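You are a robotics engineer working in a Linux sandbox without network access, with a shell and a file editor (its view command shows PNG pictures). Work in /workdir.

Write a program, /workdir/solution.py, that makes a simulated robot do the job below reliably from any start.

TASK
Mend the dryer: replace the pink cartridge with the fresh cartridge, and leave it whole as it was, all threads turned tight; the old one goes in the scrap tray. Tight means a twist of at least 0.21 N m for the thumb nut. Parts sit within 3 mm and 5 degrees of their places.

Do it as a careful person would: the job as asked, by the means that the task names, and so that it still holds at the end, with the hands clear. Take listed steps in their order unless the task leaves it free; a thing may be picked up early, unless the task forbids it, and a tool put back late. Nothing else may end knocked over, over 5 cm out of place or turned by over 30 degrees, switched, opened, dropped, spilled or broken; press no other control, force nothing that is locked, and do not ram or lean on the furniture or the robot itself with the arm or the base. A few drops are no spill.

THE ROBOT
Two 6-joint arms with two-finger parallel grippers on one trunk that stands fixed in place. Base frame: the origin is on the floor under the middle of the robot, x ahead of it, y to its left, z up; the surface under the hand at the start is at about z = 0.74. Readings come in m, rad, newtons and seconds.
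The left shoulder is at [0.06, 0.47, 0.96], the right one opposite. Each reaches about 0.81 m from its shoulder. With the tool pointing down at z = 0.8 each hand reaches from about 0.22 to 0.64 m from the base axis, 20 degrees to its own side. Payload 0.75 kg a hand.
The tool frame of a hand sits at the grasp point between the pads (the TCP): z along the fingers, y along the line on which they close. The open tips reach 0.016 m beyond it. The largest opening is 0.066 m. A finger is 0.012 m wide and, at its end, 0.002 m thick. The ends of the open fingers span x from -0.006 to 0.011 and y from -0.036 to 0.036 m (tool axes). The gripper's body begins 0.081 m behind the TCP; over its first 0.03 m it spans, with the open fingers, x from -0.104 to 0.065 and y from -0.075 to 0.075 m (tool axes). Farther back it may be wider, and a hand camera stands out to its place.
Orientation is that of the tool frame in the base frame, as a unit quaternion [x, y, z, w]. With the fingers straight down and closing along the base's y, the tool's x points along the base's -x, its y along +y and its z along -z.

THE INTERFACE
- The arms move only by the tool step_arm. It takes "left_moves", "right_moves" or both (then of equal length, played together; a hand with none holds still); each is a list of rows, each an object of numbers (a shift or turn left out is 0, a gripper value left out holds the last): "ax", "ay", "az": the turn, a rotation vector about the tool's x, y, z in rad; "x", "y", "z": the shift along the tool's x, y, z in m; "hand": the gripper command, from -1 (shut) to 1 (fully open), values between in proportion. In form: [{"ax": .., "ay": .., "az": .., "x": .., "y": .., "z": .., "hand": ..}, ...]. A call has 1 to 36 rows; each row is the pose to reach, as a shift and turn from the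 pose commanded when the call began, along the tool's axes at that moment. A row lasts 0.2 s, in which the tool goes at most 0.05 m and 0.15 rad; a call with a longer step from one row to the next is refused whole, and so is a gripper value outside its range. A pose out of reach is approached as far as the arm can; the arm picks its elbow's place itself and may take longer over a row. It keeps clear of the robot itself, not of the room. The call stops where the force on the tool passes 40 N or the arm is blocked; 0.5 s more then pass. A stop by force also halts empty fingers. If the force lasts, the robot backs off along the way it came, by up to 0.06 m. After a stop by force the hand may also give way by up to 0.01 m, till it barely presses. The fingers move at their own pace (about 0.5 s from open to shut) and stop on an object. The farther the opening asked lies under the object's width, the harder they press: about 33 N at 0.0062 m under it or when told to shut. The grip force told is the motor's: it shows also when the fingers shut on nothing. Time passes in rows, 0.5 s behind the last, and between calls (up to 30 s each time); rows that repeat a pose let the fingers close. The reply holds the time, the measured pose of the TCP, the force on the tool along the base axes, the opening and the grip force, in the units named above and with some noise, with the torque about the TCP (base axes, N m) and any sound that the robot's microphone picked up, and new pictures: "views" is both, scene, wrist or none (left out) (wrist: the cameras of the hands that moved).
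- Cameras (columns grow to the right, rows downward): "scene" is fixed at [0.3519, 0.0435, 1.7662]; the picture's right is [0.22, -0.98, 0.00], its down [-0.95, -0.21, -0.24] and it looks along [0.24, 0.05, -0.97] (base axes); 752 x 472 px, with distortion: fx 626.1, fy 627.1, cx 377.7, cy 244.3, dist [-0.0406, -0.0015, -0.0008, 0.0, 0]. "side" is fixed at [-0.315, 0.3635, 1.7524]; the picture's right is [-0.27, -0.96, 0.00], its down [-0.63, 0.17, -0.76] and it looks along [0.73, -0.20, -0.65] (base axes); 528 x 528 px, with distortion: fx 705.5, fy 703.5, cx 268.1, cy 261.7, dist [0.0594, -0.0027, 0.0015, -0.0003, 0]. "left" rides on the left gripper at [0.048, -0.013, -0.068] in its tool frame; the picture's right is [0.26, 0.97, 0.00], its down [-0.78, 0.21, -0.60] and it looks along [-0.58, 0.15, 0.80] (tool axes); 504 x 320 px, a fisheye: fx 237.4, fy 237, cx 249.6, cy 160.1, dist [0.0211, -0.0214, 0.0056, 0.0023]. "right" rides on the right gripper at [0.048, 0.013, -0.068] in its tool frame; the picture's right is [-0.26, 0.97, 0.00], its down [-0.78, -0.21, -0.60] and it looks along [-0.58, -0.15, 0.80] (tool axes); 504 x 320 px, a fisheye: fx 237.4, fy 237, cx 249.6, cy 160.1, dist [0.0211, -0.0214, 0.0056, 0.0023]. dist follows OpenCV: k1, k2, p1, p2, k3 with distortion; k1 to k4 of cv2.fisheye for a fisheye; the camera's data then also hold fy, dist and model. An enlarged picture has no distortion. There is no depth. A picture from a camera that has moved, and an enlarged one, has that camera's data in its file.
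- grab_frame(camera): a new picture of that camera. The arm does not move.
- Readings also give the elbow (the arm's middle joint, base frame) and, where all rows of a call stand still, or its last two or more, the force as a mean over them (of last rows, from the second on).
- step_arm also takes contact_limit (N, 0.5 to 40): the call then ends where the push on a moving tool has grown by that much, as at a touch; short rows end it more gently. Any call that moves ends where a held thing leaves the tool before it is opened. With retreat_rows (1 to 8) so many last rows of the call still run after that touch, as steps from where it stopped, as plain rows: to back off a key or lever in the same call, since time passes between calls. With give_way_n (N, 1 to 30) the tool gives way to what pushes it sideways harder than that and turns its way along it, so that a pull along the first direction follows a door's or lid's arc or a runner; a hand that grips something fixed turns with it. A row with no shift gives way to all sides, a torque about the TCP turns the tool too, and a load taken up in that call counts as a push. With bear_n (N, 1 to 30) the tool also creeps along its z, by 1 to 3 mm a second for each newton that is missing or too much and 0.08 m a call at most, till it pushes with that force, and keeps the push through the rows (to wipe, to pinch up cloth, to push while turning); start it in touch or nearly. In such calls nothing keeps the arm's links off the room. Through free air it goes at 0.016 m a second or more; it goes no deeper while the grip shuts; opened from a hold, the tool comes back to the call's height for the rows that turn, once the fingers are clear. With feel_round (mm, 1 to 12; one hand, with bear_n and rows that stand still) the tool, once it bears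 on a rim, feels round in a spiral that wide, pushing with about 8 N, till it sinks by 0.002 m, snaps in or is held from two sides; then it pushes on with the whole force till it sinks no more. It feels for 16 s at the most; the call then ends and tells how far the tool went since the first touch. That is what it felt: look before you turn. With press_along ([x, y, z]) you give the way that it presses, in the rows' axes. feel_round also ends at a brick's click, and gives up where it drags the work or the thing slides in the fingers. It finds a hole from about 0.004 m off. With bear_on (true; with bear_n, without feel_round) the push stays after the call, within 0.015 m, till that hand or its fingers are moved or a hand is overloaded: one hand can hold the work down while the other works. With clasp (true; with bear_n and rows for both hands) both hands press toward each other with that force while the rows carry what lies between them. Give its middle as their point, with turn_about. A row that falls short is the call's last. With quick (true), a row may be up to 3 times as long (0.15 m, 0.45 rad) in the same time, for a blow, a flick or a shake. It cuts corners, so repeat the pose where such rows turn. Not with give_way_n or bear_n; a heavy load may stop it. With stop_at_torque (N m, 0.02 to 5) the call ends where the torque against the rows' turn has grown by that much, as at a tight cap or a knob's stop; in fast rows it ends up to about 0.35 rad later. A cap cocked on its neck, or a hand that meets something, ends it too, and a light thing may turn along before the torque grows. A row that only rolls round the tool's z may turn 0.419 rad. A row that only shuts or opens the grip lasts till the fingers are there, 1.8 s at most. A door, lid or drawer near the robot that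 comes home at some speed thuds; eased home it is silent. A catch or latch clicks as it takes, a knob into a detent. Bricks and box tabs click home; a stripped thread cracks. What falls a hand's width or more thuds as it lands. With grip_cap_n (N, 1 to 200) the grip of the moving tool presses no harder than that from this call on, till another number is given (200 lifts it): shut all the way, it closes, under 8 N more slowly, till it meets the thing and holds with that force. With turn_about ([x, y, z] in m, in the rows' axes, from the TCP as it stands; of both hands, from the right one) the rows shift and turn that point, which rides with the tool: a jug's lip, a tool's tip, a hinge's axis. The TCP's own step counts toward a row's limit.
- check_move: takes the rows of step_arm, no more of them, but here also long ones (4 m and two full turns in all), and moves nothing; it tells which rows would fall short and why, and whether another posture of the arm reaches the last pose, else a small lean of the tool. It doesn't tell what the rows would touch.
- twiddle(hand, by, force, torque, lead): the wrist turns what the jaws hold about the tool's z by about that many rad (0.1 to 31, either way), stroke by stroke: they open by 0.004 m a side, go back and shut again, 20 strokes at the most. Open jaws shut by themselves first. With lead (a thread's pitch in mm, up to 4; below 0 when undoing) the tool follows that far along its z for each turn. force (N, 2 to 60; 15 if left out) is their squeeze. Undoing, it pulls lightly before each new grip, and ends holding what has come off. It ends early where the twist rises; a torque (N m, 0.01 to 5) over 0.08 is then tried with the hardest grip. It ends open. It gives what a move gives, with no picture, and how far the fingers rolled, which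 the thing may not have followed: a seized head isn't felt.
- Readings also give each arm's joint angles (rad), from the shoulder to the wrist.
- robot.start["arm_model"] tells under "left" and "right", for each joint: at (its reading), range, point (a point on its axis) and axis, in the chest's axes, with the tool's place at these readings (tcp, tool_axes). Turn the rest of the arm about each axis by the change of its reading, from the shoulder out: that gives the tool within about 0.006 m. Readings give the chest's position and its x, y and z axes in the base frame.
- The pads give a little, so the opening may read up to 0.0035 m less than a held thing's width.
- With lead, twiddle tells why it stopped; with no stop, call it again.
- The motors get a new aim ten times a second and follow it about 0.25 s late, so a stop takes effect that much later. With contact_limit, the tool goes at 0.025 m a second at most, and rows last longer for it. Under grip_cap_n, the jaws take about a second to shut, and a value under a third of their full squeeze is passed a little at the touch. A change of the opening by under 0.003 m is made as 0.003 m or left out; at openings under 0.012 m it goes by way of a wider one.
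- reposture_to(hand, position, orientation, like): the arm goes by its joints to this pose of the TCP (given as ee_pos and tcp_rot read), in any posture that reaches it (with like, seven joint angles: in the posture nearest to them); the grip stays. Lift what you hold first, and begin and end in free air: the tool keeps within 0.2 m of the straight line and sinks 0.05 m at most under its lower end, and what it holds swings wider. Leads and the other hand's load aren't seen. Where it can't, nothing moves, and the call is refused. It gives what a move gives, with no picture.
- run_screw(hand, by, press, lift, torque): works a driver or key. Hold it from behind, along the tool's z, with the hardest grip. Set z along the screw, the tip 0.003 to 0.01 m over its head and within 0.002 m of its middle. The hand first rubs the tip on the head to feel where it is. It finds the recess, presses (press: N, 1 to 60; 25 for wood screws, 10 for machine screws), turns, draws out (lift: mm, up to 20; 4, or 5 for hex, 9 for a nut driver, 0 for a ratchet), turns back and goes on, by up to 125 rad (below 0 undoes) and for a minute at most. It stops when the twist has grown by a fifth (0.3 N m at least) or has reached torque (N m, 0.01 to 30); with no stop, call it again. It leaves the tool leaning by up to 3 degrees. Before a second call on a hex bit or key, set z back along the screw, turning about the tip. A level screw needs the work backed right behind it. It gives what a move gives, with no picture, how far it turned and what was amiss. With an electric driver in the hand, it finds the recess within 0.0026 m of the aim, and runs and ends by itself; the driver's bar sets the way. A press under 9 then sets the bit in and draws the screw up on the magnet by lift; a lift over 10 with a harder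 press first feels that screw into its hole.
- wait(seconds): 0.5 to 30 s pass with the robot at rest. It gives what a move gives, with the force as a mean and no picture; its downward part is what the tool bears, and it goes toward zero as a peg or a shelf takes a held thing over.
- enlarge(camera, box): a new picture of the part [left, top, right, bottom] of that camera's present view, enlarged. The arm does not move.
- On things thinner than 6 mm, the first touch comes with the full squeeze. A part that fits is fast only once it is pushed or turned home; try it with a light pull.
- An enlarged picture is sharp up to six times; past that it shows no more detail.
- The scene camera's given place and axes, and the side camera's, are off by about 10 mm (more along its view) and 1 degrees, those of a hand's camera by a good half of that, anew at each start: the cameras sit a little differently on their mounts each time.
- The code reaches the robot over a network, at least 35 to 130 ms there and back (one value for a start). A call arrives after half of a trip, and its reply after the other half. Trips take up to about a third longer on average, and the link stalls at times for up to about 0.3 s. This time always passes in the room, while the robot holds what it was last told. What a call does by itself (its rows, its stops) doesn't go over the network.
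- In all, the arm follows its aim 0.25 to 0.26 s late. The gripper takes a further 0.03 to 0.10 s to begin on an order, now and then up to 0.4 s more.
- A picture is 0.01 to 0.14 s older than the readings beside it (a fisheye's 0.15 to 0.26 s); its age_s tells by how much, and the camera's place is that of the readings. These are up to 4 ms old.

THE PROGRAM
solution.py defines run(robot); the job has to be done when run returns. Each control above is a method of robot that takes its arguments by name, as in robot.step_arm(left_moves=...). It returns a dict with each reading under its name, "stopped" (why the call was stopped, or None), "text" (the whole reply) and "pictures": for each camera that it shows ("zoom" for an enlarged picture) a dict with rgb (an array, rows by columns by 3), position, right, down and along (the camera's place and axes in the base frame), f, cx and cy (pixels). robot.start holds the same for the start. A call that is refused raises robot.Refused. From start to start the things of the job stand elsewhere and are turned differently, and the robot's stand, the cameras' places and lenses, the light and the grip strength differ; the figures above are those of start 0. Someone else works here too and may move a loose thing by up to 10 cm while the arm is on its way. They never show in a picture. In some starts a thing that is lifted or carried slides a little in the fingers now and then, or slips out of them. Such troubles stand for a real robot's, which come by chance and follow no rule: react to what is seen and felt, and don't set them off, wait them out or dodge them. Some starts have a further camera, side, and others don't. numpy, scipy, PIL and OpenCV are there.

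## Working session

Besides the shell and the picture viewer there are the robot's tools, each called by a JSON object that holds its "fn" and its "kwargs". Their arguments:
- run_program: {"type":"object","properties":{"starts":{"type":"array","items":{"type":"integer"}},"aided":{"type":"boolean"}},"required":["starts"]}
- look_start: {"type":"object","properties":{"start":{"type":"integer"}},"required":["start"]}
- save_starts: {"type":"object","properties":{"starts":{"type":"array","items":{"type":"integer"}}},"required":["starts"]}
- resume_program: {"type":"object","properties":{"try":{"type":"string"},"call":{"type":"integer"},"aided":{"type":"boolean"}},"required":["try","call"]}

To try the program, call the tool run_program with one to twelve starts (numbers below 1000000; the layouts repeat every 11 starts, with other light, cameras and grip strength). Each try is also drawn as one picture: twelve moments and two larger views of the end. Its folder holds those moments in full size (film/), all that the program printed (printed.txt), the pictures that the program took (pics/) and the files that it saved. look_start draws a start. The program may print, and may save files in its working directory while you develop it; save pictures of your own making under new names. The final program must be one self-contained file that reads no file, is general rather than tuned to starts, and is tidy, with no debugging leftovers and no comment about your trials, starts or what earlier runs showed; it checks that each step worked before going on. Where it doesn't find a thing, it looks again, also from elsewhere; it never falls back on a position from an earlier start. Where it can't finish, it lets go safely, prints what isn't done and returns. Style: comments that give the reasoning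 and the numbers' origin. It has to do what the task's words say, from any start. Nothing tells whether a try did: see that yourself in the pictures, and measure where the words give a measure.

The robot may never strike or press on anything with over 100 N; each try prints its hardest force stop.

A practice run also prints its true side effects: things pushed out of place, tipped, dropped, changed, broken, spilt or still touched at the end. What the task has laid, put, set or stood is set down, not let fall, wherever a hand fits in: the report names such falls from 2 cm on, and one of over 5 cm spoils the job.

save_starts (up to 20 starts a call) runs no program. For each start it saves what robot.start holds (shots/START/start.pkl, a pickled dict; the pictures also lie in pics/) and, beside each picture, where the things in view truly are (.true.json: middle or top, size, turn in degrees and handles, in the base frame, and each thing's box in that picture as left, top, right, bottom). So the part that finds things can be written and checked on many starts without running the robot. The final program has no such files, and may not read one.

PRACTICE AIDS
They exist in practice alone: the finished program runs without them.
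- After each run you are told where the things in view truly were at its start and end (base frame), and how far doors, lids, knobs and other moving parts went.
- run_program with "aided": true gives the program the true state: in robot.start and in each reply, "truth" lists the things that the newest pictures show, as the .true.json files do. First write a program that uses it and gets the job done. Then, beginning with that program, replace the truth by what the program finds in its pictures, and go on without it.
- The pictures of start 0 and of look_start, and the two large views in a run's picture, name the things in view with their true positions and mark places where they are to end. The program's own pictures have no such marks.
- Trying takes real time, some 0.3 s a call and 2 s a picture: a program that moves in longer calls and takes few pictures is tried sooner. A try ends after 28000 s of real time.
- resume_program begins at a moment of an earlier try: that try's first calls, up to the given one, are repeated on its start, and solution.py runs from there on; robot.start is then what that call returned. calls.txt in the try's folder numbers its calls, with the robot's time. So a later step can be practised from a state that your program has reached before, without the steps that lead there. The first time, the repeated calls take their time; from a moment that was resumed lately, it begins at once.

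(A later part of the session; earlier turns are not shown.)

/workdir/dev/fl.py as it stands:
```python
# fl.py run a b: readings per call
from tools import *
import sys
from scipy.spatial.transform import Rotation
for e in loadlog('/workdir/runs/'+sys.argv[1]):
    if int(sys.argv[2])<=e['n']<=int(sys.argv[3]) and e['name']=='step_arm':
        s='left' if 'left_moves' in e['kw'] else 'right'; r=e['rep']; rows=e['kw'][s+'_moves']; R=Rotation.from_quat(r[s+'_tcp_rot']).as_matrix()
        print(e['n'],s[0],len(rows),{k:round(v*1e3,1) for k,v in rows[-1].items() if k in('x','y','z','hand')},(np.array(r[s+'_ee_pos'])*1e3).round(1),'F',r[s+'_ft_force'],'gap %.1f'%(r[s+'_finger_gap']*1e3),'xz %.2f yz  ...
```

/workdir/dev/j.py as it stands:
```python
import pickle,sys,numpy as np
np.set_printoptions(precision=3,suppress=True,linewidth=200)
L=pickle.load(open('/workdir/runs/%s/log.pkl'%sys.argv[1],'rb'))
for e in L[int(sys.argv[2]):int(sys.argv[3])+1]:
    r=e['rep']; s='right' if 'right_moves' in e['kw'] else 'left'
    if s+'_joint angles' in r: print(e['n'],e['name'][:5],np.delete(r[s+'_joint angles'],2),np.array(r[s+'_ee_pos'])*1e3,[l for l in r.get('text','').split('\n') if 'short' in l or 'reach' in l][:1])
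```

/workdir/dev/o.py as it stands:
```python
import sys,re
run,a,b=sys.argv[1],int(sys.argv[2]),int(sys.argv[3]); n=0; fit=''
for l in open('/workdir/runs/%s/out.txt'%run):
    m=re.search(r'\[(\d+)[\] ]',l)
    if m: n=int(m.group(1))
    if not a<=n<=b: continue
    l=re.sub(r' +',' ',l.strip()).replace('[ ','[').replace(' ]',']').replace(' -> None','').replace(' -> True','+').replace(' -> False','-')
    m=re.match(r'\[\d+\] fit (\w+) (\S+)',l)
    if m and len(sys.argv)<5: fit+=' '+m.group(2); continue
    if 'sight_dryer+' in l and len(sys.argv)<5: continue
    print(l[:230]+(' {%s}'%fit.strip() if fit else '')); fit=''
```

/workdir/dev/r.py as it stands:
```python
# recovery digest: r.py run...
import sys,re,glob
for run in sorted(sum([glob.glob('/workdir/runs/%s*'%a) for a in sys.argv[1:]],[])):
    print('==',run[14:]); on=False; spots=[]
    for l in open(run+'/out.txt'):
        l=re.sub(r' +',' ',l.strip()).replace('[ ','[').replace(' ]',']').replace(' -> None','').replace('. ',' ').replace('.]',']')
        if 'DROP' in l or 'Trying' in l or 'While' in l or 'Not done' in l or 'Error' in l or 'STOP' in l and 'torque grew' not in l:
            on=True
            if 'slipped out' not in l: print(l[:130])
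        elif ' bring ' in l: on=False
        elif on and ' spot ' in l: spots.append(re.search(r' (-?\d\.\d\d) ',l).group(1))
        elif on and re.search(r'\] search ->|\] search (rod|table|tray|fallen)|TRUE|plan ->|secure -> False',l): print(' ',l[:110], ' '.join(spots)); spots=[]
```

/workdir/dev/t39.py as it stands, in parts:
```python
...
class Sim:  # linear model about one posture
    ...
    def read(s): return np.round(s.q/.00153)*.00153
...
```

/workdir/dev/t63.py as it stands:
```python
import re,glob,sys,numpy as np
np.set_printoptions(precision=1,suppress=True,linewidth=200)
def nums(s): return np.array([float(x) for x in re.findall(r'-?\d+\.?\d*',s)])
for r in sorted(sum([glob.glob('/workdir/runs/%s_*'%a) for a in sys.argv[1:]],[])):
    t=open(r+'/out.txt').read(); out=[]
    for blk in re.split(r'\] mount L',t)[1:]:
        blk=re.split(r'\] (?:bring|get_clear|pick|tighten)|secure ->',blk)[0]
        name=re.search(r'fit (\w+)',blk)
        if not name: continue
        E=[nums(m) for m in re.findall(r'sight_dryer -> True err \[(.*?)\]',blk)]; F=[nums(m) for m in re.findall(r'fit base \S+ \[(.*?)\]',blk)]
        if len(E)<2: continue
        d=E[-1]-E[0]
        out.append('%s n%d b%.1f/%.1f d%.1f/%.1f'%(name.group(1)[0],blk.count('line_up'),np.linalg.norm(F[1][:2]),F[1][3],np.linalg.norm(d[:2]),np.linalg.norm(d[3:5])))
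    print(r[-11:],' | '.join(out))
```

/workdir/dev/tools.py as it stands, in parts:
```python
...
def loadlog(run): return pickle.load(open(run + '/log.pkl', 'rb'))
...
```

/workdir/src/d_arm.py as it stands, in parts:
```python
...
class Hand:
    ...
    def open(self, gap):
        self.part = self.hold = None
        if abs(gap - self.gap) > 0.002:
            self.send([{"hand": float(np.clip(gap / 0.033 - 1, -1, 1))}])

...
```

```bash
cd /workdir/dev; cp -r ../src src_v7; for r in ../runs/039*; do echo -n "$(basename $r | cut -c5-) $(grep -h 'tighten ->' $r/out.txt | awk '{printf "%s %.3f; ", $4,$5}') "; done; echo; python3 r.py 039 | cut -c1-150; python3 t63.py 039 | cut -c1-150
```

```text
start30 True 0.345;  start44 True 0.350;  start45 True 0.370;  start46 True 0.370;  start47 True 0.335;  start48 True 0.340;  start49 True 0.375;  start50 True 0.545;  start51 True 0.365;  start52 True 0.375;  start53 True 0.370;  start54 True 0.380;  
== 039_start30
== 039_start44
Trying again: the pink cartridge is not where it was
  [226] search -> True table [479 77 778] tilt 0 (15s) 0.64
  [226] plan -> Leg(1.41 right lean 35 tray[602.9 -66.1 744]) (3s) 
== 039_start45
Trying again: the fresh cartridge is not where it was
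  [240] search -> True table [601 18 778] tilt 0 (16s) 0.66
  [240] plan -> Leg(4.80 left lean 35 table[360 -80 740]) (15s) 
  [278] plan -> Leg(1.65 left lean 10 rod[551.9 225.4 771]) 
[293] STOP stopped in row 2 (left hand): the force on the tool passed its limit at 40 N (the readings are from after the stop); th
Trying again: the left arm was stopped: stopped in row 2 (left hand): the force on the tool passed its limit at 40 N (the readings
  [299] search -> True table [361 -82 778] tilt 0 (3s) 0.58
  [299] plan -> Leg(0.39 left lean 10 rod[551.9 225.4 771]) 
  [303] plan -> Leg(7.91 left lean 10 rod[551.9 225.4 771]) 
== 039_start46
== 039_start47
== 039_start48
[118] STOP stopped in row 8 (left hand): the force on the tool passed its limit at 50 N (the readings are from after the stop); th
  [128] search -> False rod [486 298 862] tilt 0 (102s) 0.09 0.37 0.28 0.15 0.18 0.13
  [128] plan -> Leg(2.14 left lean 0 table[360 240 740]) (5s) 
== 039_start49
Trying again: the nut is not where it was
  [463] search -> True table [440 424 748] tilt 0 (4s) 0.60
  [463] plan -> Leg(0.03 left lean 0 rod[558.1 227.7 875.5]) 
== 039_start50
== 039_start51
== 039_start52
== 039_start53
== 039_start54
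039_start30 c n1 b3.5/0.5 d3.7/0.1 | j n1 b3.5/0.7 d1.9/0.5 | l n1 b3.0/0.6 d3.8/0.6 | n n2 b5.2/1.4 d3.2/0.7
039_start44 c n1 b2.2/0.4 d0.6/0.5 | j n1 b1.9/0.3 d0.7/0.3 | l n1 b2.1/0.4 d1.0/0.3 | n n1 b2.1/1.0 d0.5/0.9
039_start45 c n1 b2.3/0.3 d2.0/0.8 | j n1 b1.6/0.4 d1.5/0.7 | l n1 b1.9/0.5 d0.6/0.6 | n n1 b2.1/0.6 d0.8/0.4
039_start46 c n1 b1.6/0.2 d0.3/0.6 | j n1 b1.9/0.3 d0.4/0.4 | l n1 b1.8/0.5 d0.4/0.3 | n n1 b3.8/1.3 d0.9/0.4
039_start47 c n1 b0.9/0.0 d0.9/0.2 | j n1 b0.9/0.2 d0.4/0.2 | l n1 b0.2/0.1 d0.7/0.2 | n n1 b4.2/1.7 d0.9/0.3
039_start48 c n1 b1.3/0.2 d1.0/0.1 | j n1 b1.9/0.3 d1.0/0.2 | l n1 b1.1/0.3 d1.1/0.2 | n n1 b3.6/1.1 d1.2/0.1
039_start49 c n1 b1.2/0.3 d1.5/0.1 | j n1 b1.1/0.2 d1.1/0.1 | l n1 b0.9/0.0 d1.0/0.0 | n n1 b2.8/0.6 d0.9/0.3
039_start50 c n1 b1.6/0.6 d0.9/0.1 | j n1 b1.0/0.2 d0.8/0.1 | l n1 b0.4/0.1 d0.5/0.1 | n n1 b2.0/1.3 d0.7/0.1
039_start51 c n1 b2.7/0.6 d1.4/0.7 | j n1 b2.9/0.5 d1.4/0.4 | l n1 b2.0/0.5 d1.8/0.4 | n n1 b1.6/0.3 d1.4/0.4
039_start52 c n1 b2.3/0.4 d1.2/0.2 | j n1 b1.5/0.3 d0.9/0.3 | l n1 b1.6/0.3 d0.7/0.3 | n n1 b2.7/0.6 d1.3/0.4
039_start53 c n1 b3.1/0.7 d2.4/0.2 | j n1 b3.0/0.6 d1.8/0.1 | l n1 b2.9/0.5 d1.7/0.4 | n n1 b1.1/0.6 d1.6/0.5
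039_start54 c n1 b1.2/0.1 d1.3/0.2 | j n1 b1.4/0.2 d1.3/0.3 | l n1 b0.9/0.2 d0.6/0.2 | n n1 b1.1/0.4 d1.2/0.2
```

```bash
cd /workdir/dev && cat > t100.py <<'E'
from tools import *
import sys,re
for r in sys.argv[1:]:
    o=open('/workdir/runs/'+r+'/out.txt').read(); a=int(re.findall(r'\[(\d+) t\d+\] tighten',o)[-1]); s=''
    for e in loadlog('/workdir/runs/'+r):
        if e['n']>a and e['name']=='step_arm' and 'left_moves' in e['kw']:
            rows=e['kw']['left_moves']; p=e['rep']
            if list(rows[-1])==['az']: s+=' %s%.2f%s'%('' if abs(rows[-1]['az'])<.1 else '\n  az%.1f:'%rows[-1]['az'],p['left_ft_torque'][2],'S' if p['stopped'] else '')+('(%.1f)'%(p['left_finger_gap']*1e3) if abs(rows[-1]['az'])<.1 else '')
    print(r,s[-420:])
E
python3 t100.py 039_start50 038_start43 039_start54; python3 o.py 039_start45 278 304 | cut -c1-170 | grep -v spot; python3 fl.py 039_start45 281 294;  python3 o.py 039_start48 105 129 | cut -c1-170; python3 fl.py 039_start48 108 120
```

```text
039_start50  
  az-2.7:-0.14 
  az5.4:0.14 
  az-5.4:-0.09 
  az5.4:0.13 
  az-5.4:-0.08 
  az5.4:0.13 
  az-5.4:-0.09 
  az5.4:0.12 
  az-5.4:-0.06 
  az5.4:0.14 
  az-5.4:-0.09 
  az5.4:0.15 
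  az-5.4:-0.13 
  az5.4:0.21 
  az-5.4:-0.08 
  az5.4:-0.49S 
  az-0.9:-0.14 0.64(30.4) 0.63(30.4)
038_start43  
  az-2.7:-0.07 
  az5.4:0.10 
  az-5.4:-0.12 
  az5.4:0.10 
  az-5.4:-0.07 
  az5.4:0.06 
  az-5.4:-0.06 
  az5.4:0.17 
  az-5.4:-0.04 
  az5.4:0.12 
  az-5.4:-0.04 
  az5.4:0.13 
  az-5.4:-0.02 
  az5.4:-0.43S 
  az-0.8:-0.03 0.51(30.8) 0.52(30.8)
039_start54  
  az-2.7:-0.06 
  az5.4:0.10 
  az-5.4:-0.07 
  az5.4:0.12 
  az-5.4:-0.09 
  az5.4:0.11 
  az-5.4:-0.08 
  az5.4:0.06 
  az-5.4:-0.04 
  az5.4:0.10 
  az-5.4:-0.02 
  az5.4:0.11 
  az-5.4:-0.02 
  az5.4:0.15 
  az-5.4:-0.06 
  az5.4:-0.35S 
  az-0.6:-0.10 0.45(30.0) 0.43(29.8)
[278] sight_part fresh [-189.7 -307.2 -0.2] tilt 0.0 err [-9.7 -2.7 -0.1 3.6 -4.9 -3.8] {0.65}
[278] plan -> Leg(1.65 left lean 10 rod[551.9 225.4 771.])
[278 t525] pick fresh left lean 10
[281] sight_part fresh [-189.7 -310.4 0.1] tilt 0.3 err [-5.1 3.7 -7.7 5.4 -4.5 -2.2] {0.41}
[292] sight_part fresh [-189.6 -311. 0.1] tilt 0.3 err [-5.4 5.3 -7.7 5.4 -4.7 -2.2] {0.61}
[293] STOP stopped in row 2 (left hand): the force on the tool passed its limit at 40 N (the readings are from after the stop); the commanded pose is now the measured one
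Trying again: the left arm was stopped: stopped in row 2 (left hand): the force on the tool passed its limit at 40 N (the readings are from after the stop); the commanded
[293 t546] get_clear L fresh
[294 t548] get_clear R fresh
[294 t548] search fresh
[299] search+ table [361. -82. 778.] tilt 0 (3s)
[299] plan -> Leg(0.39 left lean 10 rod[551.9 225.4 771.])
[299 t559] pick fresh left lean 10
[303] sight_part fresh [-189.6 -317.9 0.5] tilt 0.2 err [-5.2 -2.6 -9. 5.6 -4.5 -2.3] {0.63}
[303] plan -> Leg(7.91 left lean 10 rod[551.9 225.4 771.])
[303 t588] pick fresh left lean 10
282 l 3 {'x': -10.8, 'y': -9.2, 'z': 14.5} [363.5 -83.7 843.6] F [-9.9, 17.4, 0.2] gap 65.9 xz -0.20 yz -0.11 
283 l 2 {'x': -2.9, 'y': 4.4, 'z': -3.1} [364.6 -86.4 846.8] F [-8.8, 15.3, 0.3] gap 65.9 xz -0.20 yz -0.12 
284 l 2 {'x': -0.2, 'y': 1.0, 'z': -2.6} [364.7 -86.4 849.7] F [-10.7, 16.1, 0.1] gap 65.9 xz -0.20 yz -0.12 
285 l 2 {'x': 0.5, 'y': 1.1, 'z': -0.4} [365.9 -86.6 846.4] F [5.5, -10.0, 1.1] gap 65.9 xz -0.20 yz -0.12 
286 l 2 {'x': -0.4, 'y': -0.5, 'z': -7.3} [364.8 -82.7 845.9] F [-3.0, 5.8, -2.3] gap 65.9 xz -0.19 yz -0.12 
287 l 2 {'x': -0.1, 'y': -4.2, 'z': 11.0} [366.8 -87.3 847.3] F [-10.0, 16.2, 0.0] gap 65.9 xz -0.20 yz -0.12 
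288 l 2 {'x': 0.3, 'y': -1.0, 'z': -7.2} [365.9 -85.4 841.5] F [10.7, -16.7, -1.8] gap 65.9 xz -0.19 yz -0.12 
289 l 2 {'x': 0.2, 'y': -0.8, 'z': -5.1} [365.3 -84.6 844.5] F [11.7, -18.1, -2.3] gap 65.9 xz -0.19 yz -0.12 
290 l 4 {'x': 8.3, 'y': 5.7, 'z': 47.7} [367.  -87.3 814.6] F [-4.0, 5.9, 2.6] gap 65.9 xz -0.20 yz -0.12 
293 l 2 {'x': -7.0, 'y': -1.7, 'z': -3.1} [372.8 -97.9 856. ] F [-2.0, 2.8, 1.8] gap 65.9 xz -0.25 yz -0.12 STOP
294 l 6 {'x': -9.8, 'y': -5.7, 'z': -45.7} [372.  -95.8 892.9] F [-0.1, 0.1, -0.5] gap 65.9 xz -0.28 yz -0.12 
[106] sight_part nut [-103.2 121.3 -0.] tilt 0.0 err [-0. 0.9 0.2 1.1 1.5 -1.9] {0.61}
[106 t178] bring lid table
[106] plan -> Leg(2.14 left lean 0 table[360. 240. 740.]) (5s)
[106 t178] pick lid left lean 0
[110] sight_part lid [-0.2 0. 108.3] tilt 0.0 err [0.5 1.1 -1.3 1.2 1.5 -1.9] {0.67 0.44}
[116] sight_part lid [-0.2 -0. 108.2] tilt 0.0 err [0.4 0.6 -0.8 1.1 1.4 -1.9] {0.63 0.50}
[118] STOP stopped in row 8 (left hand): the force on the tool passed its limit at 50 N (the readings are from after the stop); the commanded pose is now the measured one
Trying again: the lid slipped out
[118 t205] get_clear L lid
[120 t208] get_clear R lid
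[120 t208] search lid
[123] spot lid 0.09 [390. 396. 769.] tilt 85
[124] spot lid 0.37 [516. 412. 735.] tilt 38
[125] spot lid 0.28 [484. 187. 773.] tilt 88
[126] spot lid 0.15 [393. 926. 770.] tilt 86
[127] spot lid 0.18 [463. 1008. 767.] tilt 134
[128] spot lid 0.13 [348. 1057. 756.] tilt 90
[128] search- rod [486. 298. 862.] tilt 0 (102s)
[128] plan -> Leg(2.14 left lean 0 table[360. 240. 740.]) (5s)
[128 t213] pick lid left lean 0
108 l 13 {'x': -117.2, 'y': -111.6, 'z': -111.3} [487.1 294.6 914.3] F [-0.3, 1.0, 2.7] gap 54.1 xz -0.03 yz 0.00 
111 l 3 {'x': 1.3, 'y': 2.3, 'z': 15.5} [486.5 295.9 900. ] F [1.6, -1.0, 3.0] gap 54.1 xz -0.02 yz -0.01 
112 l 2 {'x': -4.0, 'y': 0.4, 'z': -3.9} [486.4 296.3 898.8] F [-9.2, 3.8, -0.7] gap 54.1 xz -0.01 yz -0.01 
113 l 2 {'x': -1.4, 'y': 0.2, 'z': -2.0} [487.7 295.5 900.7] F [-9.3, 3.5, -0.6] gap 54.1 xz -0.01 yz -0.01 
114 l 3 {'x': 3.9, 'y': 0.4, 'z': 23.3} [488.2 295.7 881.7] F [1.7, -1.7, 2.3] gap 54.1 xz -0.03 yz -0.01 
117 l 1 {'hand': -1000.0} [487.7 296.3 880.4] F [3.9, -2.4, 5.5] gap 25.3 xz -0.03 yz -0.01 
118 l 8 {'x': -5.6, 'y': -1.0, 'z': -62.4} [488.  296.5 900.1] F [7.6, -2.1, 1.3] gap 7.1 xz 0.00 yz -0.01 STOP
119 l 1 {'hand': 636.4} [488.  296.7 900.1] F [7.4, -3.4, 0.1] gap 54.1 xz 0.00 yz -0.01 
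120 l 6 {'x': -1.4, 'y': -0.6, 'z': -47.2} [485.6 297.3 937.5] F [0.8, 0.1, -4.2] gap 54.1 xz 0.01 yz -0.01 
```

```bash
cd /workdir/dev && python3 j.py 039_start45 281 293 | cut -c1-90; cat t70.py | head -20; python3 t70.py 039 | cut -c1-200
```

```text
282 step_ [ 1.033  1.059  0.571  0.115  1.307 -0.007] [363.5 -83.7 843.6] []
283 step_ [ 1.033  1.084  0.511  0.119  1.342 -0.007] [364.6 -86.4 846.8] []
284 step_ [ 1.033  1.086  0.497  0.119  1.354 -0.009] [364.7 -86.4 849.7] []
285 step_ [ 1.031  1.091  0.499  0.119  1.346 -0.009] [365.9 -86.6 846.4] []
286 step_ [ 1.03   1.087  0.503  0.119  1.361 -0.009] [364.8 -82.7 845.9] []
287 step_ [ 1.03   1.103  0.471  0.119  1.361 -0.009] [366.8 -87.3 847.3] []
288 step_ [ 1.031  1.108  0.476  0.119  1.363 -0.007] [365.9 -85.4 841.5] []
289 step_ [ 1.031  1.098  0.489  0.119  1.363 -0.007] [365.3 -84.6 844.5] []
290 step_ [ 1.031  1.133  0.518  0.119  1.29  -0.012] [367.  -87.3 814.6] []
291 wait [ 1.031  1.133  0.518  0.119  1.29  -0.012] [366.9 -87.3 814.5] []
293 step_ [ 1.031  1.134  0.386  0.119  1.361 -0.003] [372.8 -97.9 856. ] []
import pickle,glob,numpy as np,os
for r in sorted(glob.glob('/workdir/runs/02[1-9]_*')+glob.glob('/workdir/runs/03*_*')):
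    if not os.path.exists(r+'/log.pkl'): continue
    L=pickle.load(open(r+'/log.pkl','rb'))
    out=[]
    for s in ('left','right'):
        J=np.array([[e['n'],*np.delete(e['rep'][s+'_joint angles'],2)] for e in L if s+'_joint angles' in e['rep']])
        out.append('%s sh %.2f@%d el %.2f@%d fa %.2f@%d wr %.2f@%d'%(s[0],J[:,2].max(),J[J[:,2].argmax(),0],J[:,3].min(),J[J[:,3].argmin(),0],abs(J[:,4]).max(),J[abs(J[:,4]).argmax(),0],J[:,5].min(),J[J[:,5].argmin(),0]))
    print(r[14:].ljust(12),*out)
021_start0   l sh 1.16@277 el 0.44@593 fa 0.83@285 wr 0.63@398 r sh 0.97@255 el 0.70@222 fa 0.39@223 wr 0.86@255
021_start1   l sh 1.01@235 el 0.65@282 fa 0.84@254 wr 0.58@368 r sh 0.53@0 el 0.88@0 fa 0.01@10 wr 1.58@7
021_start2   l sh 1.14@255 el 0.61@245 fa 0.77@246 wr 0.62@283 r sh 0.89@237 el 0.83@0 fa 0.10@203 wr 0.74@210
021_start4   l sh 1.06@191 el 0.52@191 fa 0.07@191 wr 0.53@103 r sh -0.07@0 el 1.73@0 fa 0.01@48 wr 1.49@0
021_start5   l sh 1.23@286 el 0.62@293 fa 1.12@281 wr 0.62@161 r sh 0.59@0 el 0.77@1 fa 0.02@6 wr 1.58@10
021_start6   l sh 1.09@279 el 0.58@281 fa 0.52@198 wr 0.53@128 r sh 0.61@0 el 0.73@0 fa 0.02@25 wr 1.57@13
022_start2   l sh 0.85@137 el 0.56@137 fa 0.02@211 wr 1.57@121 r sh 0.56@0 el 0.83@0 fa 0.00@0 wr 1.77@1
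023_start2   l sh 0.85@105 el 0.56@105 fa 0.02@211 wr 1.57@121 r sh 0.56@0 el 0.83@0 fa 0.00@0 wr 1.77@1
024_start2   l sh 0.95@76 el 0.32@76 fa 0.02@388 wr 0.81@630 r sh 0.56@0 el 0.83@0 fa 0.00@256 wr 1.77@1
024_start5   l sh 0.94@172 el 0.38@52 fa 0.02@388 wr 0.85@435 r sh 0.59@4 el 0.77@8 fa 0.00@0 wr 1.80@0
025_start10  l sh 1.13@230 el 0.55@230 fa 0.11@237 wr 0.62@141 r sh 0.68@0 el 0.62@0 fa 0.02@2 wr 1.57@26
025_start3   l sh 1.05@379 el 0.61@148 fa 0.06@119 wr 0.52@329 r sh -0.19@47 el 1.75@31 fa 0.01@2 wr 1.50@0
025_start7   l sh 1.02@193 el 0.63@193 fa 0.15@139 wr 0.62@350 r sh 0.61@0 el 0.74@1 fa 0.02@96 wr 1.58@14
025_start8   l sh 1.24@237 el 0.37@237 fa 0.12@138 wr 0.56@136 r sh 0.63@0 el 0.71@0 fa 0.01@2 wr 1.58@6
025_start9   l sh 1.22@254 el 0.33@254 fa 1.51@308 wr 0.40@246 r sh 0.60@0 el 0.76@0 fa 0.01@7 wr 1.57@6
026_start1   l sh 1.16@275 el 0.32@512 fa 1.47@596 wr 0.31@565 r sh 0.96@426 el 0.78@425 fa 0.55@442 wr 0.89@427
026_start3   l sh 1.07@398 el 0.77@273 fa 0.06@154 wr 0.52@338 r sh -0.19@47 el 1.75@32 fa 0.01@2 wr 1.50@0
026_start7   l sh 0.99@174 el 0.67@174 fa 0.14@127 wr 0.63@328 r sh 0.61@0 el 0.74@1 fa 0.02@67 wr 1.58@2
026_start9   l sh 1.05@250 el 0.42@284 fa 0.13@222 wr 0.64@97 r sh 1.00@165 el 0.76@0 fa 1.07@180 wr 0.79@180
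027_start11  l sh 1.16@282 el 0.42@499 fa 0.83@302 wr 0.74@374 r sh 1.06@260 el 0.60@248 fa 0.41@235 wr 0.90@240
027_start12  l sh 1.01@256 el 0.43@120 fa 0.99@286 wr 0.52@285 r sh 0.48@0 el 0.96@0 fa 0.02@6 wr 1.57@13
027_start13  l sh 1.13@279 el 0.54@383 fa 0.83@302 wr 0.72@107 r sh 0.88@257 el 0.74@0 fa 0.45@229 wr 0.73@261
027_start16  l sh 1.23@300 el 0.47@313 fa 1.12@293 wr 0.52@258 r sh 0.57@0 el 0.81@0 fa 0.02@2 wr 1.58@2
028_start10  l sh 0.94@136 el 1.11@179 fa 0.64@135 wr 0.67@103 r sh 0.68@0 el 0.62@0 fa 0.01@2 wr 1.57@47
028_start3   l sh 1.06@85 el 0.73@82 fa 1.07@127 wr 0.46@151 r sh -0.20@35 el 1.76@22 fa 0.01@11 wr 1.50@0
028_start7   l sh 0.70@114 el 0.99@129 fa 0.13@101 wr 0.80@99 r sh 0.61@0 el 0.74@1 fa 0.02@101 wr 1.58@6
028_start9   l sh 0.51@126 el 1.35@131 fa 0.13@110 wr 0.65@108 r sh 0.60@0 el 0.76@0 fa 0.01@11 wr 1.57@10
029_start10  l sh 1.12@344 el 0.47@393 fa 1.12@157 wr 0.67@462 r sh 1.17@589 el 0.37@500 fa 0.68@592 wr 1.29@553
029_start3   l sh 1.07@432 el 0.43@282 fa 1.14@624 wr 0.28@562 r sh -0.19@50 el 1.75@43 fa 0.01@2 wr 1.50@0
029_start7   l sh 1.08@235 el 0.57@277 fa 1.53@162 wr 0.50@153 r sh 0.61@0 el 0.74@1 fa 0.02@58 wr 1.58@26
029_start9   l sh 1.10@167 el 0.36@285 fa 1.71@543 wr 0.50@649 r sh 0.60@0 el 0.76@0 fa 0.01@552 wr 1.57@43
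030_start3   l sh 1.09@188 el 0.34@177 fa 0.98@162 wr 0.80@282 r sh -0.19@47 el 1.75@32 fa 0.01@2 wr 1.50@0
030_start4   l sh 1.16@247 el 0.29@247 fa 0.05@121 wr 0.63@135 r sh -0.07@0 el 1.73@0 fa 0.01@2 wr 1.49@0
030_start6   l sh 1.10@308 el 0.53@312 fa 1.50@696 wr 0.44@270 r sh 0.61@0 el 0.73@0 fa 0.02@10 wr 1.57@4
030_start8   l sh 1.24@271 el 0.30@252 fa 1.50@425 wr 0.67@605 r sh 0.63@0 el 0.71@0 fa 0.01@2 wr 1.58@17
031_start0   l sh 0.09@0 el 1.45@0 fa 0.00@0 wr 1.62@0 r sh 0.44@0 el 0.84@0 fa 0.00@0 wr 1.88@0
032_start14  l sh 1.08@94 el 0.75@152 fa 0.08@132 wr 0.51@330 r sh 0.78@0 el 0.42@0 fa 0.02@52 wr 1.58@4
032_start15  l sh 1.17@203 el 0.27@196 fa 0.07@164 wr 0.49@107 r sh 0.87@1 el 0.26@0 fa 0.01@2 wr 1.58@32
032_start17  l sh 1.09@244 el 0.57@249 fa 0.47@208 wr 0.55@361 r sh 0.56@0 el 0.82@0 fa 0.01@34 wr 1.58@15
032_start18  l sh 1.04@212 el 0.62@200 fa 0.14@140 wr 0.62@338 r sh 0.88@0 el 0.24@0 fa 0.01@2 wr 1.57@10
032_start19  l sh 1.12@585 el 0.46@585 fa 0.76@434 wr 0.56@334 r sh 0.76@0 el 0.48@0 fa 3.06@419 wr -1.59@265
032_start20  l sh 1.07@195 el 0.44@189 fa 0.15@93 wr 0.58@383 r sh 0.68@0 el 0.62@0 fa 0.02@43 wr 1.58@2
032_start21  l sh 0.98@224 el 0.70@175 fa 1.43@530 wr 0.49@478 r sh 0.80@0 el 0.40@0 fa 3.06@361 wr -1.59@112
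032_start22  l sh 1.16@445 el 0.36@803 fa 1.71@183 wr 0.55@708 r sh 1.17@415 el 0.24@374 fa 3.06@665 wr -1.60@664
032_start23  l sh 1.01@230 el 0.42@117 fa 0.52@474 wr 0.51@152 r sh 0.43@0 el 1.03@0 fa 0.01@2 wr 1.57@2
032_start24  l sh 0.94@75 el 0.46@24 fa 0.99@75 wr 0.49@74 r sh 0.63@563 el 0.94@0 fa 3.06@509 wr -1.60@287
032_start27  l sh 1.25@239 el 0.36@219 fa 0.76@223 wr 0.69@179 r sh 0.53@0 el 0.88@0 fa 0.01@18 wr 1.58@2
032_start33  l sh 1.15@299 el 0.60@483 fa 0.81@305 wr 0.63@398 r sh 1.02@272 el 0.73@259 fa 0.39@244 wr 0.89@278
033_start0   l sh 0.78@3 el 0.49@2 fa 3.05@11 wr 0.05@7 r sh 0.44@0 el 0.84@0 fa 0.01@1 wr 1.58@10
034_start19  l sh 1.09@222 el 0.59@226 fa 0.14@244 wr 0.65@96 r sh 0.76@0 el 0.48@0 fa 0.02@14 wr 1.57@30
034_start21  l sh 0.97@251 el 0.81@242 fa 0.50@236 wr 0.64@128 r sh 0.80@0 el 0.40@0 fa 0.01@2 wr 1.58@36
034_start22  l sh 1.08@268 el 0.58@257 fa 0.48@286 wr 0.68@135 r sh 1.01@242 el 0.75@229 fa 0.73@225 wr 0.59@216
034_start23  l sh 1.05@213 el 0.61@258 fa 0.31@232 wr 0.36@232 r sh 0.43@0 el 1.03@0 fa 0.01@2 wr 1.57@11
034_start24  l sh 1.17@486 el 0.37@730 fa 0.81@473 wr 0.45@378 r sh 1.00@267 el 0.74@259 fa 1.58@534 wr 0.54@530
034_start25  l sh 1.05@379 el 0.75@259 fa 0.04@520 wr 0.54@324 r sh -0.18@45 el 1.74@20 fa 0.01@6 wr 1.50@0
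034_start26  l sh 0.72@272 el 0.81@262 fa 0.07@158 wr 0.52@93 r sh 0.96@226 el 0.67@0 fa 0.15@257 wr 0.81@221
034_start27  l sh 1.17@215 el 0.39@209 fa 0.62@260 wr 0.65@333 r sh 0.53@0 el 0.88@0 fa 0.01@126 wr 1.58@11
034_start28  l sh 1.10@239 el 0.54@266 fa 0.63@217 wr 0.52@217 r sh 0.65@0 el 0.68@0 fa 0.02@50 wr 1.58@10
034_start29  l sh 0.97@234 el 0.76@309 fa 0.14@228 wr 0.67@364 r sh 0.59@1 el 0.77@0 fa 0.02@15 wr 1.57@39
034_start30  l sh 0.92@237 el 0.95@205 fa 1.44@301 wr 0.57@122 r sh -0.07@0 el 1.73@0 fa 0.01@2 wr 1.49@0
034_start31  l sh 1.05@218 el 0.51@212 fa 0.16@414 wr 0.58@112 r sh -0.07@0 el 1.73@0 fa 0.01@37 wr 1.49@0
038_start30  l sh 1.10@249 el 0.59@261 fa 0.46@275 wr 0.55@275 r sh -0.07@0 el 1.73@0 fa 0.01@2 wr 1.49@0
038_start32  l sh 0.96@272 el 0.83@253 fa 0.51@248 wr 0.64@383 r sh 0.73@0 el 0.52@0 fa 0.01@2 wr 1.57@10
038_start34  l sh 1.11@269 el 0.49@273 fa 0.22@146 wr 0.45@407 r sh 0.46@0 el 0.89@0 fa 0.01@39 wr 1.57@6
038_start35  l sh 1.06@285 el 0.54@273 fa 0.39@305 wr 0.64@319 r sh 0.88@261 el 0.83@0 fa 0.48@242 wr 0.51@237
038_start36  l sh 1.03@87 el 0.72@78 fa 0.05@325 wr 0.46@333 r sh -0.19@41 el 1.75@21 fa 0.01@2 wr 1.50@0
038_start37  l sh 1.19@204 el 0.38@190 fa 0.08@157 wr 0.53@99 r sh 0.79@0 el 0.41@1 fa 0.01@2 wr 1.58@14
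038_start38  l sh 1.15@286 el 0.51@196 fa 0.62@314 wr 0.66@389 r sh 1.00@247 el 0.60@238 fa 0.18@269 wr 0.79@266
038_start39  l sh 1.08@256 el 0.57@262 fa 0.66@225 wr 0.52@219 r sh -0.07@0 el 1.73@0 fa 0.01@34 wr 1.49@0
038_start40  l sh 0.98@229 el 0.65@313 fa 0.15@244 wr 0.68@369 r sh 0.83@1 el 0.33@0 fa 0.01@2 wr 1.59@4
038_start41  l sh 1.08@227 el 0.62@231 fa 0.13@247 wr 0.60@97 r sh -0.07@0 el 1.73@0 fa 0.01@2 wr 1.49@0
038_start42  l sh 1.05@214 el 0.60@205 fa 0.15@112 wr 0.60@111 r sh 0.66@1 el 0.65@1 fa 0.02@37 wr 1.57@56
038_start43  l sh 0.97@284 el 0.79@277 fa 0.47@266 wr 0.62@112 r sh -0.07@0 el 1.73@0 fa 0.01@2 wr 1.49@0
039_start30  l sh 1.09@233 el 0.53@238 fa 0.48@252 wr 0.54@251 r sh -0.07@0 el 1.73@0 fa 0.01@2 wr 1.49@0
039_start44  l sh 1.09@277 el 0.58@270 fa 0.32@298 wr 0.46@298 r sh 0.99@236 el 0.86@0 fa 0.15@232 wr 0.58@228
039_start45  l sh 1.16@316 el 0.38@294 fa 0.63@276 wr 0.53@271 r sh 0.60@0 el 0.76@0 fa 0.02@26 wr 1.58@6
039_start46  l sh 1.06@317 el 0.55@276 fa 0.46@306 wr 0.55@304 r sh 0.93@266 el 0.91@0 fa 0.09@238 wr 0.45@240
039_start47  l sh 1.12@393 el 0.72@400 fa 0.05@337 wr 0.49@337 r sh -0.19@41 el 1.75@23 fa 0.01@10 wr 1.50@0
039_start48  l sh 1.17@230 el 0.29@216 fa 0.08@182 wr 0.51@431 r sh 0.78@0 el 0.44@1 fa 0.01@2 wr 1.57@24
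039_start49  l sh 1.14@240 el 0.38@212 fa 0.64@260 wr 0.65@330 r sh 0.42@0 el 1.05@0 fa 0.01@4 wr 1.57@12
039_start50  l sh 1.06@248 el 0.62@255 fa 0.68@209 wr 0.53@133 r sh 0.73@0 el 0.53@0 fa 0.02@10 wr 1.57@19
039_start51  l sh 1.03@205 el 0.65@195 fa 0.15@132 wr 0.64@132 r sh 0.61@0 el 0.74@0 fa 0.02@6 wr 1.58@10
039_start52  l sh 1.12@238 el 0.60@239 fa 0.42@258 wr 0.51@259 r sh 0.72@0 el 0.54@1 fa 0.01@2 wr 1.57@10
039_start53  l sh 1.07@203 el 0.56@188 fa 0.17@377 wr 0.57@377 r sh 0.65@0 el 0.67@0 fa 0.01@10 wr 1.57@18
039_start54  l sh 0.95@215 el 0.87@240 fa 0.50@236 wr 0.62@368 r sh -0.07@0 el 1.73@0 fa 0.01@29 wr 1.49@0
```

```bash
cd /workdir; wc -l src/*.py; cat src/a_head.py src/b_shapes.py
```

```text
   94 src/a_head.py
  151 src/b_shapes.py
  172 src/c_vision.py
  303 src/d_arm.py
  143 src/e_room.py
  336 src/f_plan.py
  646 src/g_job.py
 1845 total
"""Change the cartridge of the gas dryer.

Nut, lid and jacket come off the dryer's rod and are stood on free table; the pink
cartridge goes to the tray, the fresh one onto the rod, and the rest back on.

The arm's readings are millimetres and degrees off, far more than the play of the
parts on the rod.  So each grip and each fit is aimed with the hand's own camera:
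the outline of a known shape is laid over the picture, and that tells where the
thing lies as seen from the fingers.  Lengths are in m and angles in rad, except
that shapes are written in mm.
"""
import itertools
from collections import namedtuple

import cv2
import numpy as np
from numpy.linalg import inv, norm
from scipy.spatial import ConvexHull
from scipy.spatial.transform import Rotation

UP = np.array([0.0, 0.0, 1.0])
TABLE_Z = 0.74  # from the robot's description


class Trouble(Exception):
    """A step did not work out; the text says which."""


# ---------------------------------------------------------------- poses

def frame(rotation=None, position=(0, 0, 0)):
    pose = np.eye(4)
    if rotation is not None:
        pose[:3, :3] = rotation
    pose[:3, 3] = position
    return pose


def turn(vector):
    return cv2.Rodrigues(np.asarray(vector, float))[0]


def turn_vector(rotation):
    return Rotation.from_matrix(rotation).as_rotvec()


def twist(step):
    """The pose for six numbers: a shift and a rotation vector."""
    return frame(turn(step[3:]), step[:3])


def untwist(pose):
    return np.r_[pose[:3, 3], turn_vector(pose[:3, :3])]


def apply(pose, points):
    return points @ pose[:3, :3].T + pose[:3, 3]


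def moved(pose, shift):
    return frame(pose[:3, :3], pose[:3, 3] + shift)


def standing(position, yaw=0.0):
    return frame(turn(UP * yaw), position)


def carry_over(pose):
    """The matrix that takes a small twist from the frame at pose to the outer frame."""
    rotation = pose[:3, :3]
    lever = np.cross(pose[:3, 3], rotation.T).T
    return np.block([[rotation, lever], [np.zeros((3, 3)), rotation]])


def spread(*deviations):
    return np.diag(np.square(deviations))


def angle_between(a, b):
    return np.arctan2(norm(np.cross(a, b)), np.dot(a, b))


def swing(a, b):
    """The least rotation that takes the direction a to b."""
    axis = np.cross(a, b)
    return turn(axis / max(norm(axis), 1e-9) * angle_between(a, b))


def carried(pose, before, after):
    """A pose moved along with a round part, whose turn about its own axis does not matter."""
    rotation = swing(before[:3, 2], after[:3, 2])
    return frame(rotation @ pose[:3, :3], after[:3, 3] + rotation @ (pose[:3, 3] - before[:3, 3]))


# ---------------------------------------------------------------- shapes

# An ink tells how the inside of a piece differs from what lies around it, as weights
# of red, green and blue.  ANY takes each change of colour, as bare metal and glass need.
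ANY, DARK, YELLOW = (0, 0, 0), (-0.33, -0.33, -0.33), (0.5, 0, -0.5)


class Piece:
    """A convex solid or a flat face, given in mm.  With no ink, it is not looked for."""

    def __init__(self, points, ink=None, clear=False):
        self.points = np.asarray(points, float) / 1000
        self.ink = ink
        flat = np.linalg.matrix_rank(self.points - self.points[0], 1e-6) < 3
        self.faces = None if flat else np.unique(ConvexHull(self.points).equations.round(7), axis=0)
        self.opaque = not flat and not clear
        self.cut = np.zeros(len(self.points), bool)  # corners where the real thing goes on

    def hides(self, points, eye, slack):
        """Which points lie behind this piece, shrunk by slack, as seen from the eye."""
        outside = self.faces[:, :3] @ eye + self.faces[:, 3] + slack
        closing = (points - eye) @ self.faces[:, :3].T
        with np.errstate(divide="ignore", invalid="ignore"):
            at = -outside / closing
        enters = np.where(closing < 0, at, 0).max(1).clip(0)
        leaves = np.where(closing > 0, at, 1).min(1).clip(max=1)
        return enters < leaves

    def distance(self, points):
        return (points @ self.faces[:, :3].T + self.faces[:, 3]).max(-1)

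    def raised(self, height, inked=True):
        return Piece((self.points + UP * height) * 1000, self.ink if inked else None, not self.opaque)


def lathe(profile, ink=None, sides=24, clear=False):
    """A round piece about z, from (radius, height) pairs; a single pair makes a disc."""
    angles = np.arange(sides) * 2 * np.pi / sides
    return Piece([(r * np.cos(a), r * np.sin(a), z) for r, z in profile for a in angles], ink, clear)


def block(xs, ys, zs, ink=None, rounding=0.0):
    corners = np.array(list(itertools.product(xs, ys, zs)), float)
    ways = np.array([w for w in itertools.product((-1, 0, 1), repeat=3) if any(w)], float)
    ways /= norm(ways, axis=1)[:, None]
    points = [corner + rounding * (way - out) for corner, out in zip(corners, np.sign(corners - corners.mean(0)))
              for way in ways if (way * out >= 0).all()]
    return Piece(np.unique(points, axis=0), ink)


def fingers(gap, whole=False):
    """The fingers in the tool frame: their last 26 mm, which are plain wedges and were
    measured in the hand camera's picture, or a hull that holds them up to the body."""
    root = ([(x, y, -75) for x in (-26, 26) for y in (6, 40)] if whole
            else [(x, y, -10) for x in (-10.8, 13.3) for y in (2.7, 13.3)])
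    wedge = np.array([(x, y, 16) for x in (-1.7, 8.3) for y in (0, 1.6)] + root) + (0, gap * 500, 0)
    pair = [Piece(wedge * (1, side, 1), DARK) for side in (1, -1)]
    for finger in pair:
        finger.cut[4:] = True
    return pair


# All shapes stand on z = 0.  Their sizes were measured in enlarged pictures.
NUT = [lathe([(8.8, 0), (8.8, 3)]), lathe([(16, 3), (16, 16)], DARK, sides=12),
       lathe([(16, 16)], ANY, sides=12), lathe([(4.25, 16)], ANY)]
NUT_UNDERSIDE = [lathe([(8.8, 0), (8.8, 3)], ANY), lathe([(4.7, 0)], ANY), lathe([(16, 3)], ANY, sides=12)]
LID = [lathe([(23, 0), (24.5, 2), (24.5, 6)]), lathe([(29, 6), (29, 12), (28, 14.5)], ANY),
       lathe([(28, 14.5)], ANY), lathe([(14, 14.5), (14, 28)], ANY), lathe([(14, 28)], ANY),
       lathe([(4.5, 28)], ANY)]
LID_UNDERSIDE = [lathe([(23, 0), (24.5, 2), (24.5, 6)], ANY), lathe([(23, 0)], ANY), lathe([(4.5, 0)], ANY),
                 lathe([(29, 6)], ANY)]
JACKET = [lathe([(27.8, 0), (27.8, 90)], ANY, clear=True), lathe([(27.8, 90)], ANY), lathe([(24.9, 90)], ANY)]
JACKET_UNDERSIDE = [lathe([(27.8, 0)], ANY), lathe([(24.9, 0)], ANY)]
CARTRIDGE = [lathe([(20.4, 0), (20.4, 7)], ANY), lathe([(20, 7), (20, 68)], ANY),
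             lathe([(20.4, 68), (20.4, 75)], ANY), lathe([(20.4, 75)], ANY), lathe([(5.75, 75)], ANY)]
CARTRIDGE_UNDERSIDE = [lathe([(20.4, 0)], ANY), lathe([(5.75, 0)], ANY)]
BASE = [block((-44.8, 44.8), (-44.8, 44.8), (0, 24), DARK, rounding=2.7),
        block((44, 66.1), (-11.2, 11.2), (3.2,), ANY), block((-66.1, -44), (-11.2, 11.2), (3.2,), ANY),
        lathe([(24.3, 24), (24.3, 28.4), (22.5, 31)]), lathe([(22.5, 31)], ANY),
        lathe([(4, 31), (4, 144.2), (3, 146)], ANY), lathe([(3, 146)], ANY)]
DRYER_HULL = [block((-45, 45), (-45, 45), (0, 24)), block((-66, 66), (-11, 11), (0, 7)),  # base and tabs
              block((-29, 29), (45, 76), (0, 19)),                                        # nozzles
              lathe([(24.3, 24), (24.3, 31)]),
              lathe([(14, 31), (14, 146)])]  # the rod, too thick to slip between the points of a gripper
NOZZLE_TIPS = np.array([(-0.022, 0.065, 0), (0.022, 0.065, 0)])
TRAY = [block((-65, 65), (-60, 60), (0, 35), YELLOW, rounding=3)]
TRAY_HULL = [wall for side in (1, -1) for wall in (block((61 * side, 65 * side), (-60, 60), (0, 35)),
                                                   block((-65, 65), (56 * side, 60 * side), (0, 35)))]
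TRUNK = [block((-300, 180), (-600, 600), (700, 835))] + [block((-20, 140), (y - 80, y + 80), (835, 1020))
                                                         for y in (-470, 470)]  # slab and shoulders
ROD_TOP, TRAY_FLOOR = 0.146, 0.004

# How far a part may be from where it is believed to be: shifts and turns about its middle, base axes.
SEEN_CLOSE = spread(0.002, 0.002, 0.001, 0.005, 0.005, 0.03)
SEEN_FROM_AFAR = spread(0.008, 0.008, 0.001, 0.005, 0.005, 0.08)
ON_THE_ROD = spread(0.0012, 0.0012, 0.004, 0.015, 0.015, 0.03)
LEANING = spread(0.008, 0.008, 0.006, 0.15, 0.15, 0.15)


class Part:
    """A loose, round part.  seat is the height of its foot on the dryer; pinches tell at what height
    of it the fingers take it and how wide it is there, upright and fallen.  rests are the tilts in which
    it can lie on a table, stages those in which it may be let go on its way back to upright."""

    def __init__(self, name, shape, underside, seat, pinches, rests=(0, 90), stages=()):
        self.name, self.upper, self.underside, self.seat, self.pinches = name, shape, underside, seat, pinches
        self.rests, self.stages, self.either_end = np.radians(rests), np.radians(stages), max(rests) < 180
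        self.hull = [Piece(piece.points * 1000) for piece in shape if piece.faces is not None]
        self.skin = np.vstack([piece.points for piece in self.hull])
        self.radius, self.height = norm(self.skin[:, :2], axis=1).max(), self.skin[:, 2].max()
        self.bore = norm(shape[-1].points[0, :2])
        self.pose, self.doubt = None, SEEN_FROM_AFAR  # in the base frame, as last seen
        self.on_rod = self.lost = False
        self.unproven = []  # poses that a search has given and no grip has borne out

    def shape(self, pose=None):
        return self.upper + self.underside * int((self.pose if pose is None else pose)[2, 2] < 0.5)

    @property
    def fallen(self):
        return bool(self.pose[2, 2] < 0.5)

    @property
    def grip(self):
        return self.pinches[-self.fallen][0]

    @property
    def width(self):
        return self.pinches[-self.fallen][1]

    def middle(self, pose=None):
        return apply(self.pose if pose is None else pose, UP * self.height / 2)

    def misses(self, pose, sight=UP):
        """How often a search has given this pose in vain, as far as can be told along a line of sight.
        The same spot with another axis counts half."""
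        return sum(1 if (abs if self.either_end else float)(pose[:3, 2] @ wrong[:3, 2]) > 0.9 else 0.5
                   for wrong in self.unproven
                   if norm(np.cross(self.middle(pose) - self.middle(wrong), sight)) < 0.025 * norm(sight))

    def own_doubt(self, pose, doubt):
        """A doubt in the part's own frame, with the turn about its axis left open."""
        into = carry_over(inv(pose) @ frame(None, self.middle(pose)))
        return into @ doubt @ into.T + spread(0, 0, 0, 0, 0, 0.5)

    def resting(self, spot, tilt=0.0, heading=0.0):
        """The pose with its middle over the spot and its lowest point at the spot's height."""
        pose = frame(turn(UP * heading) @ turn([0, tilt, 0]))
        return moved(pose, spot - np.r_[self.middle(pose)[:2], apply(pose, self.skin)[:, 2].min()])
```

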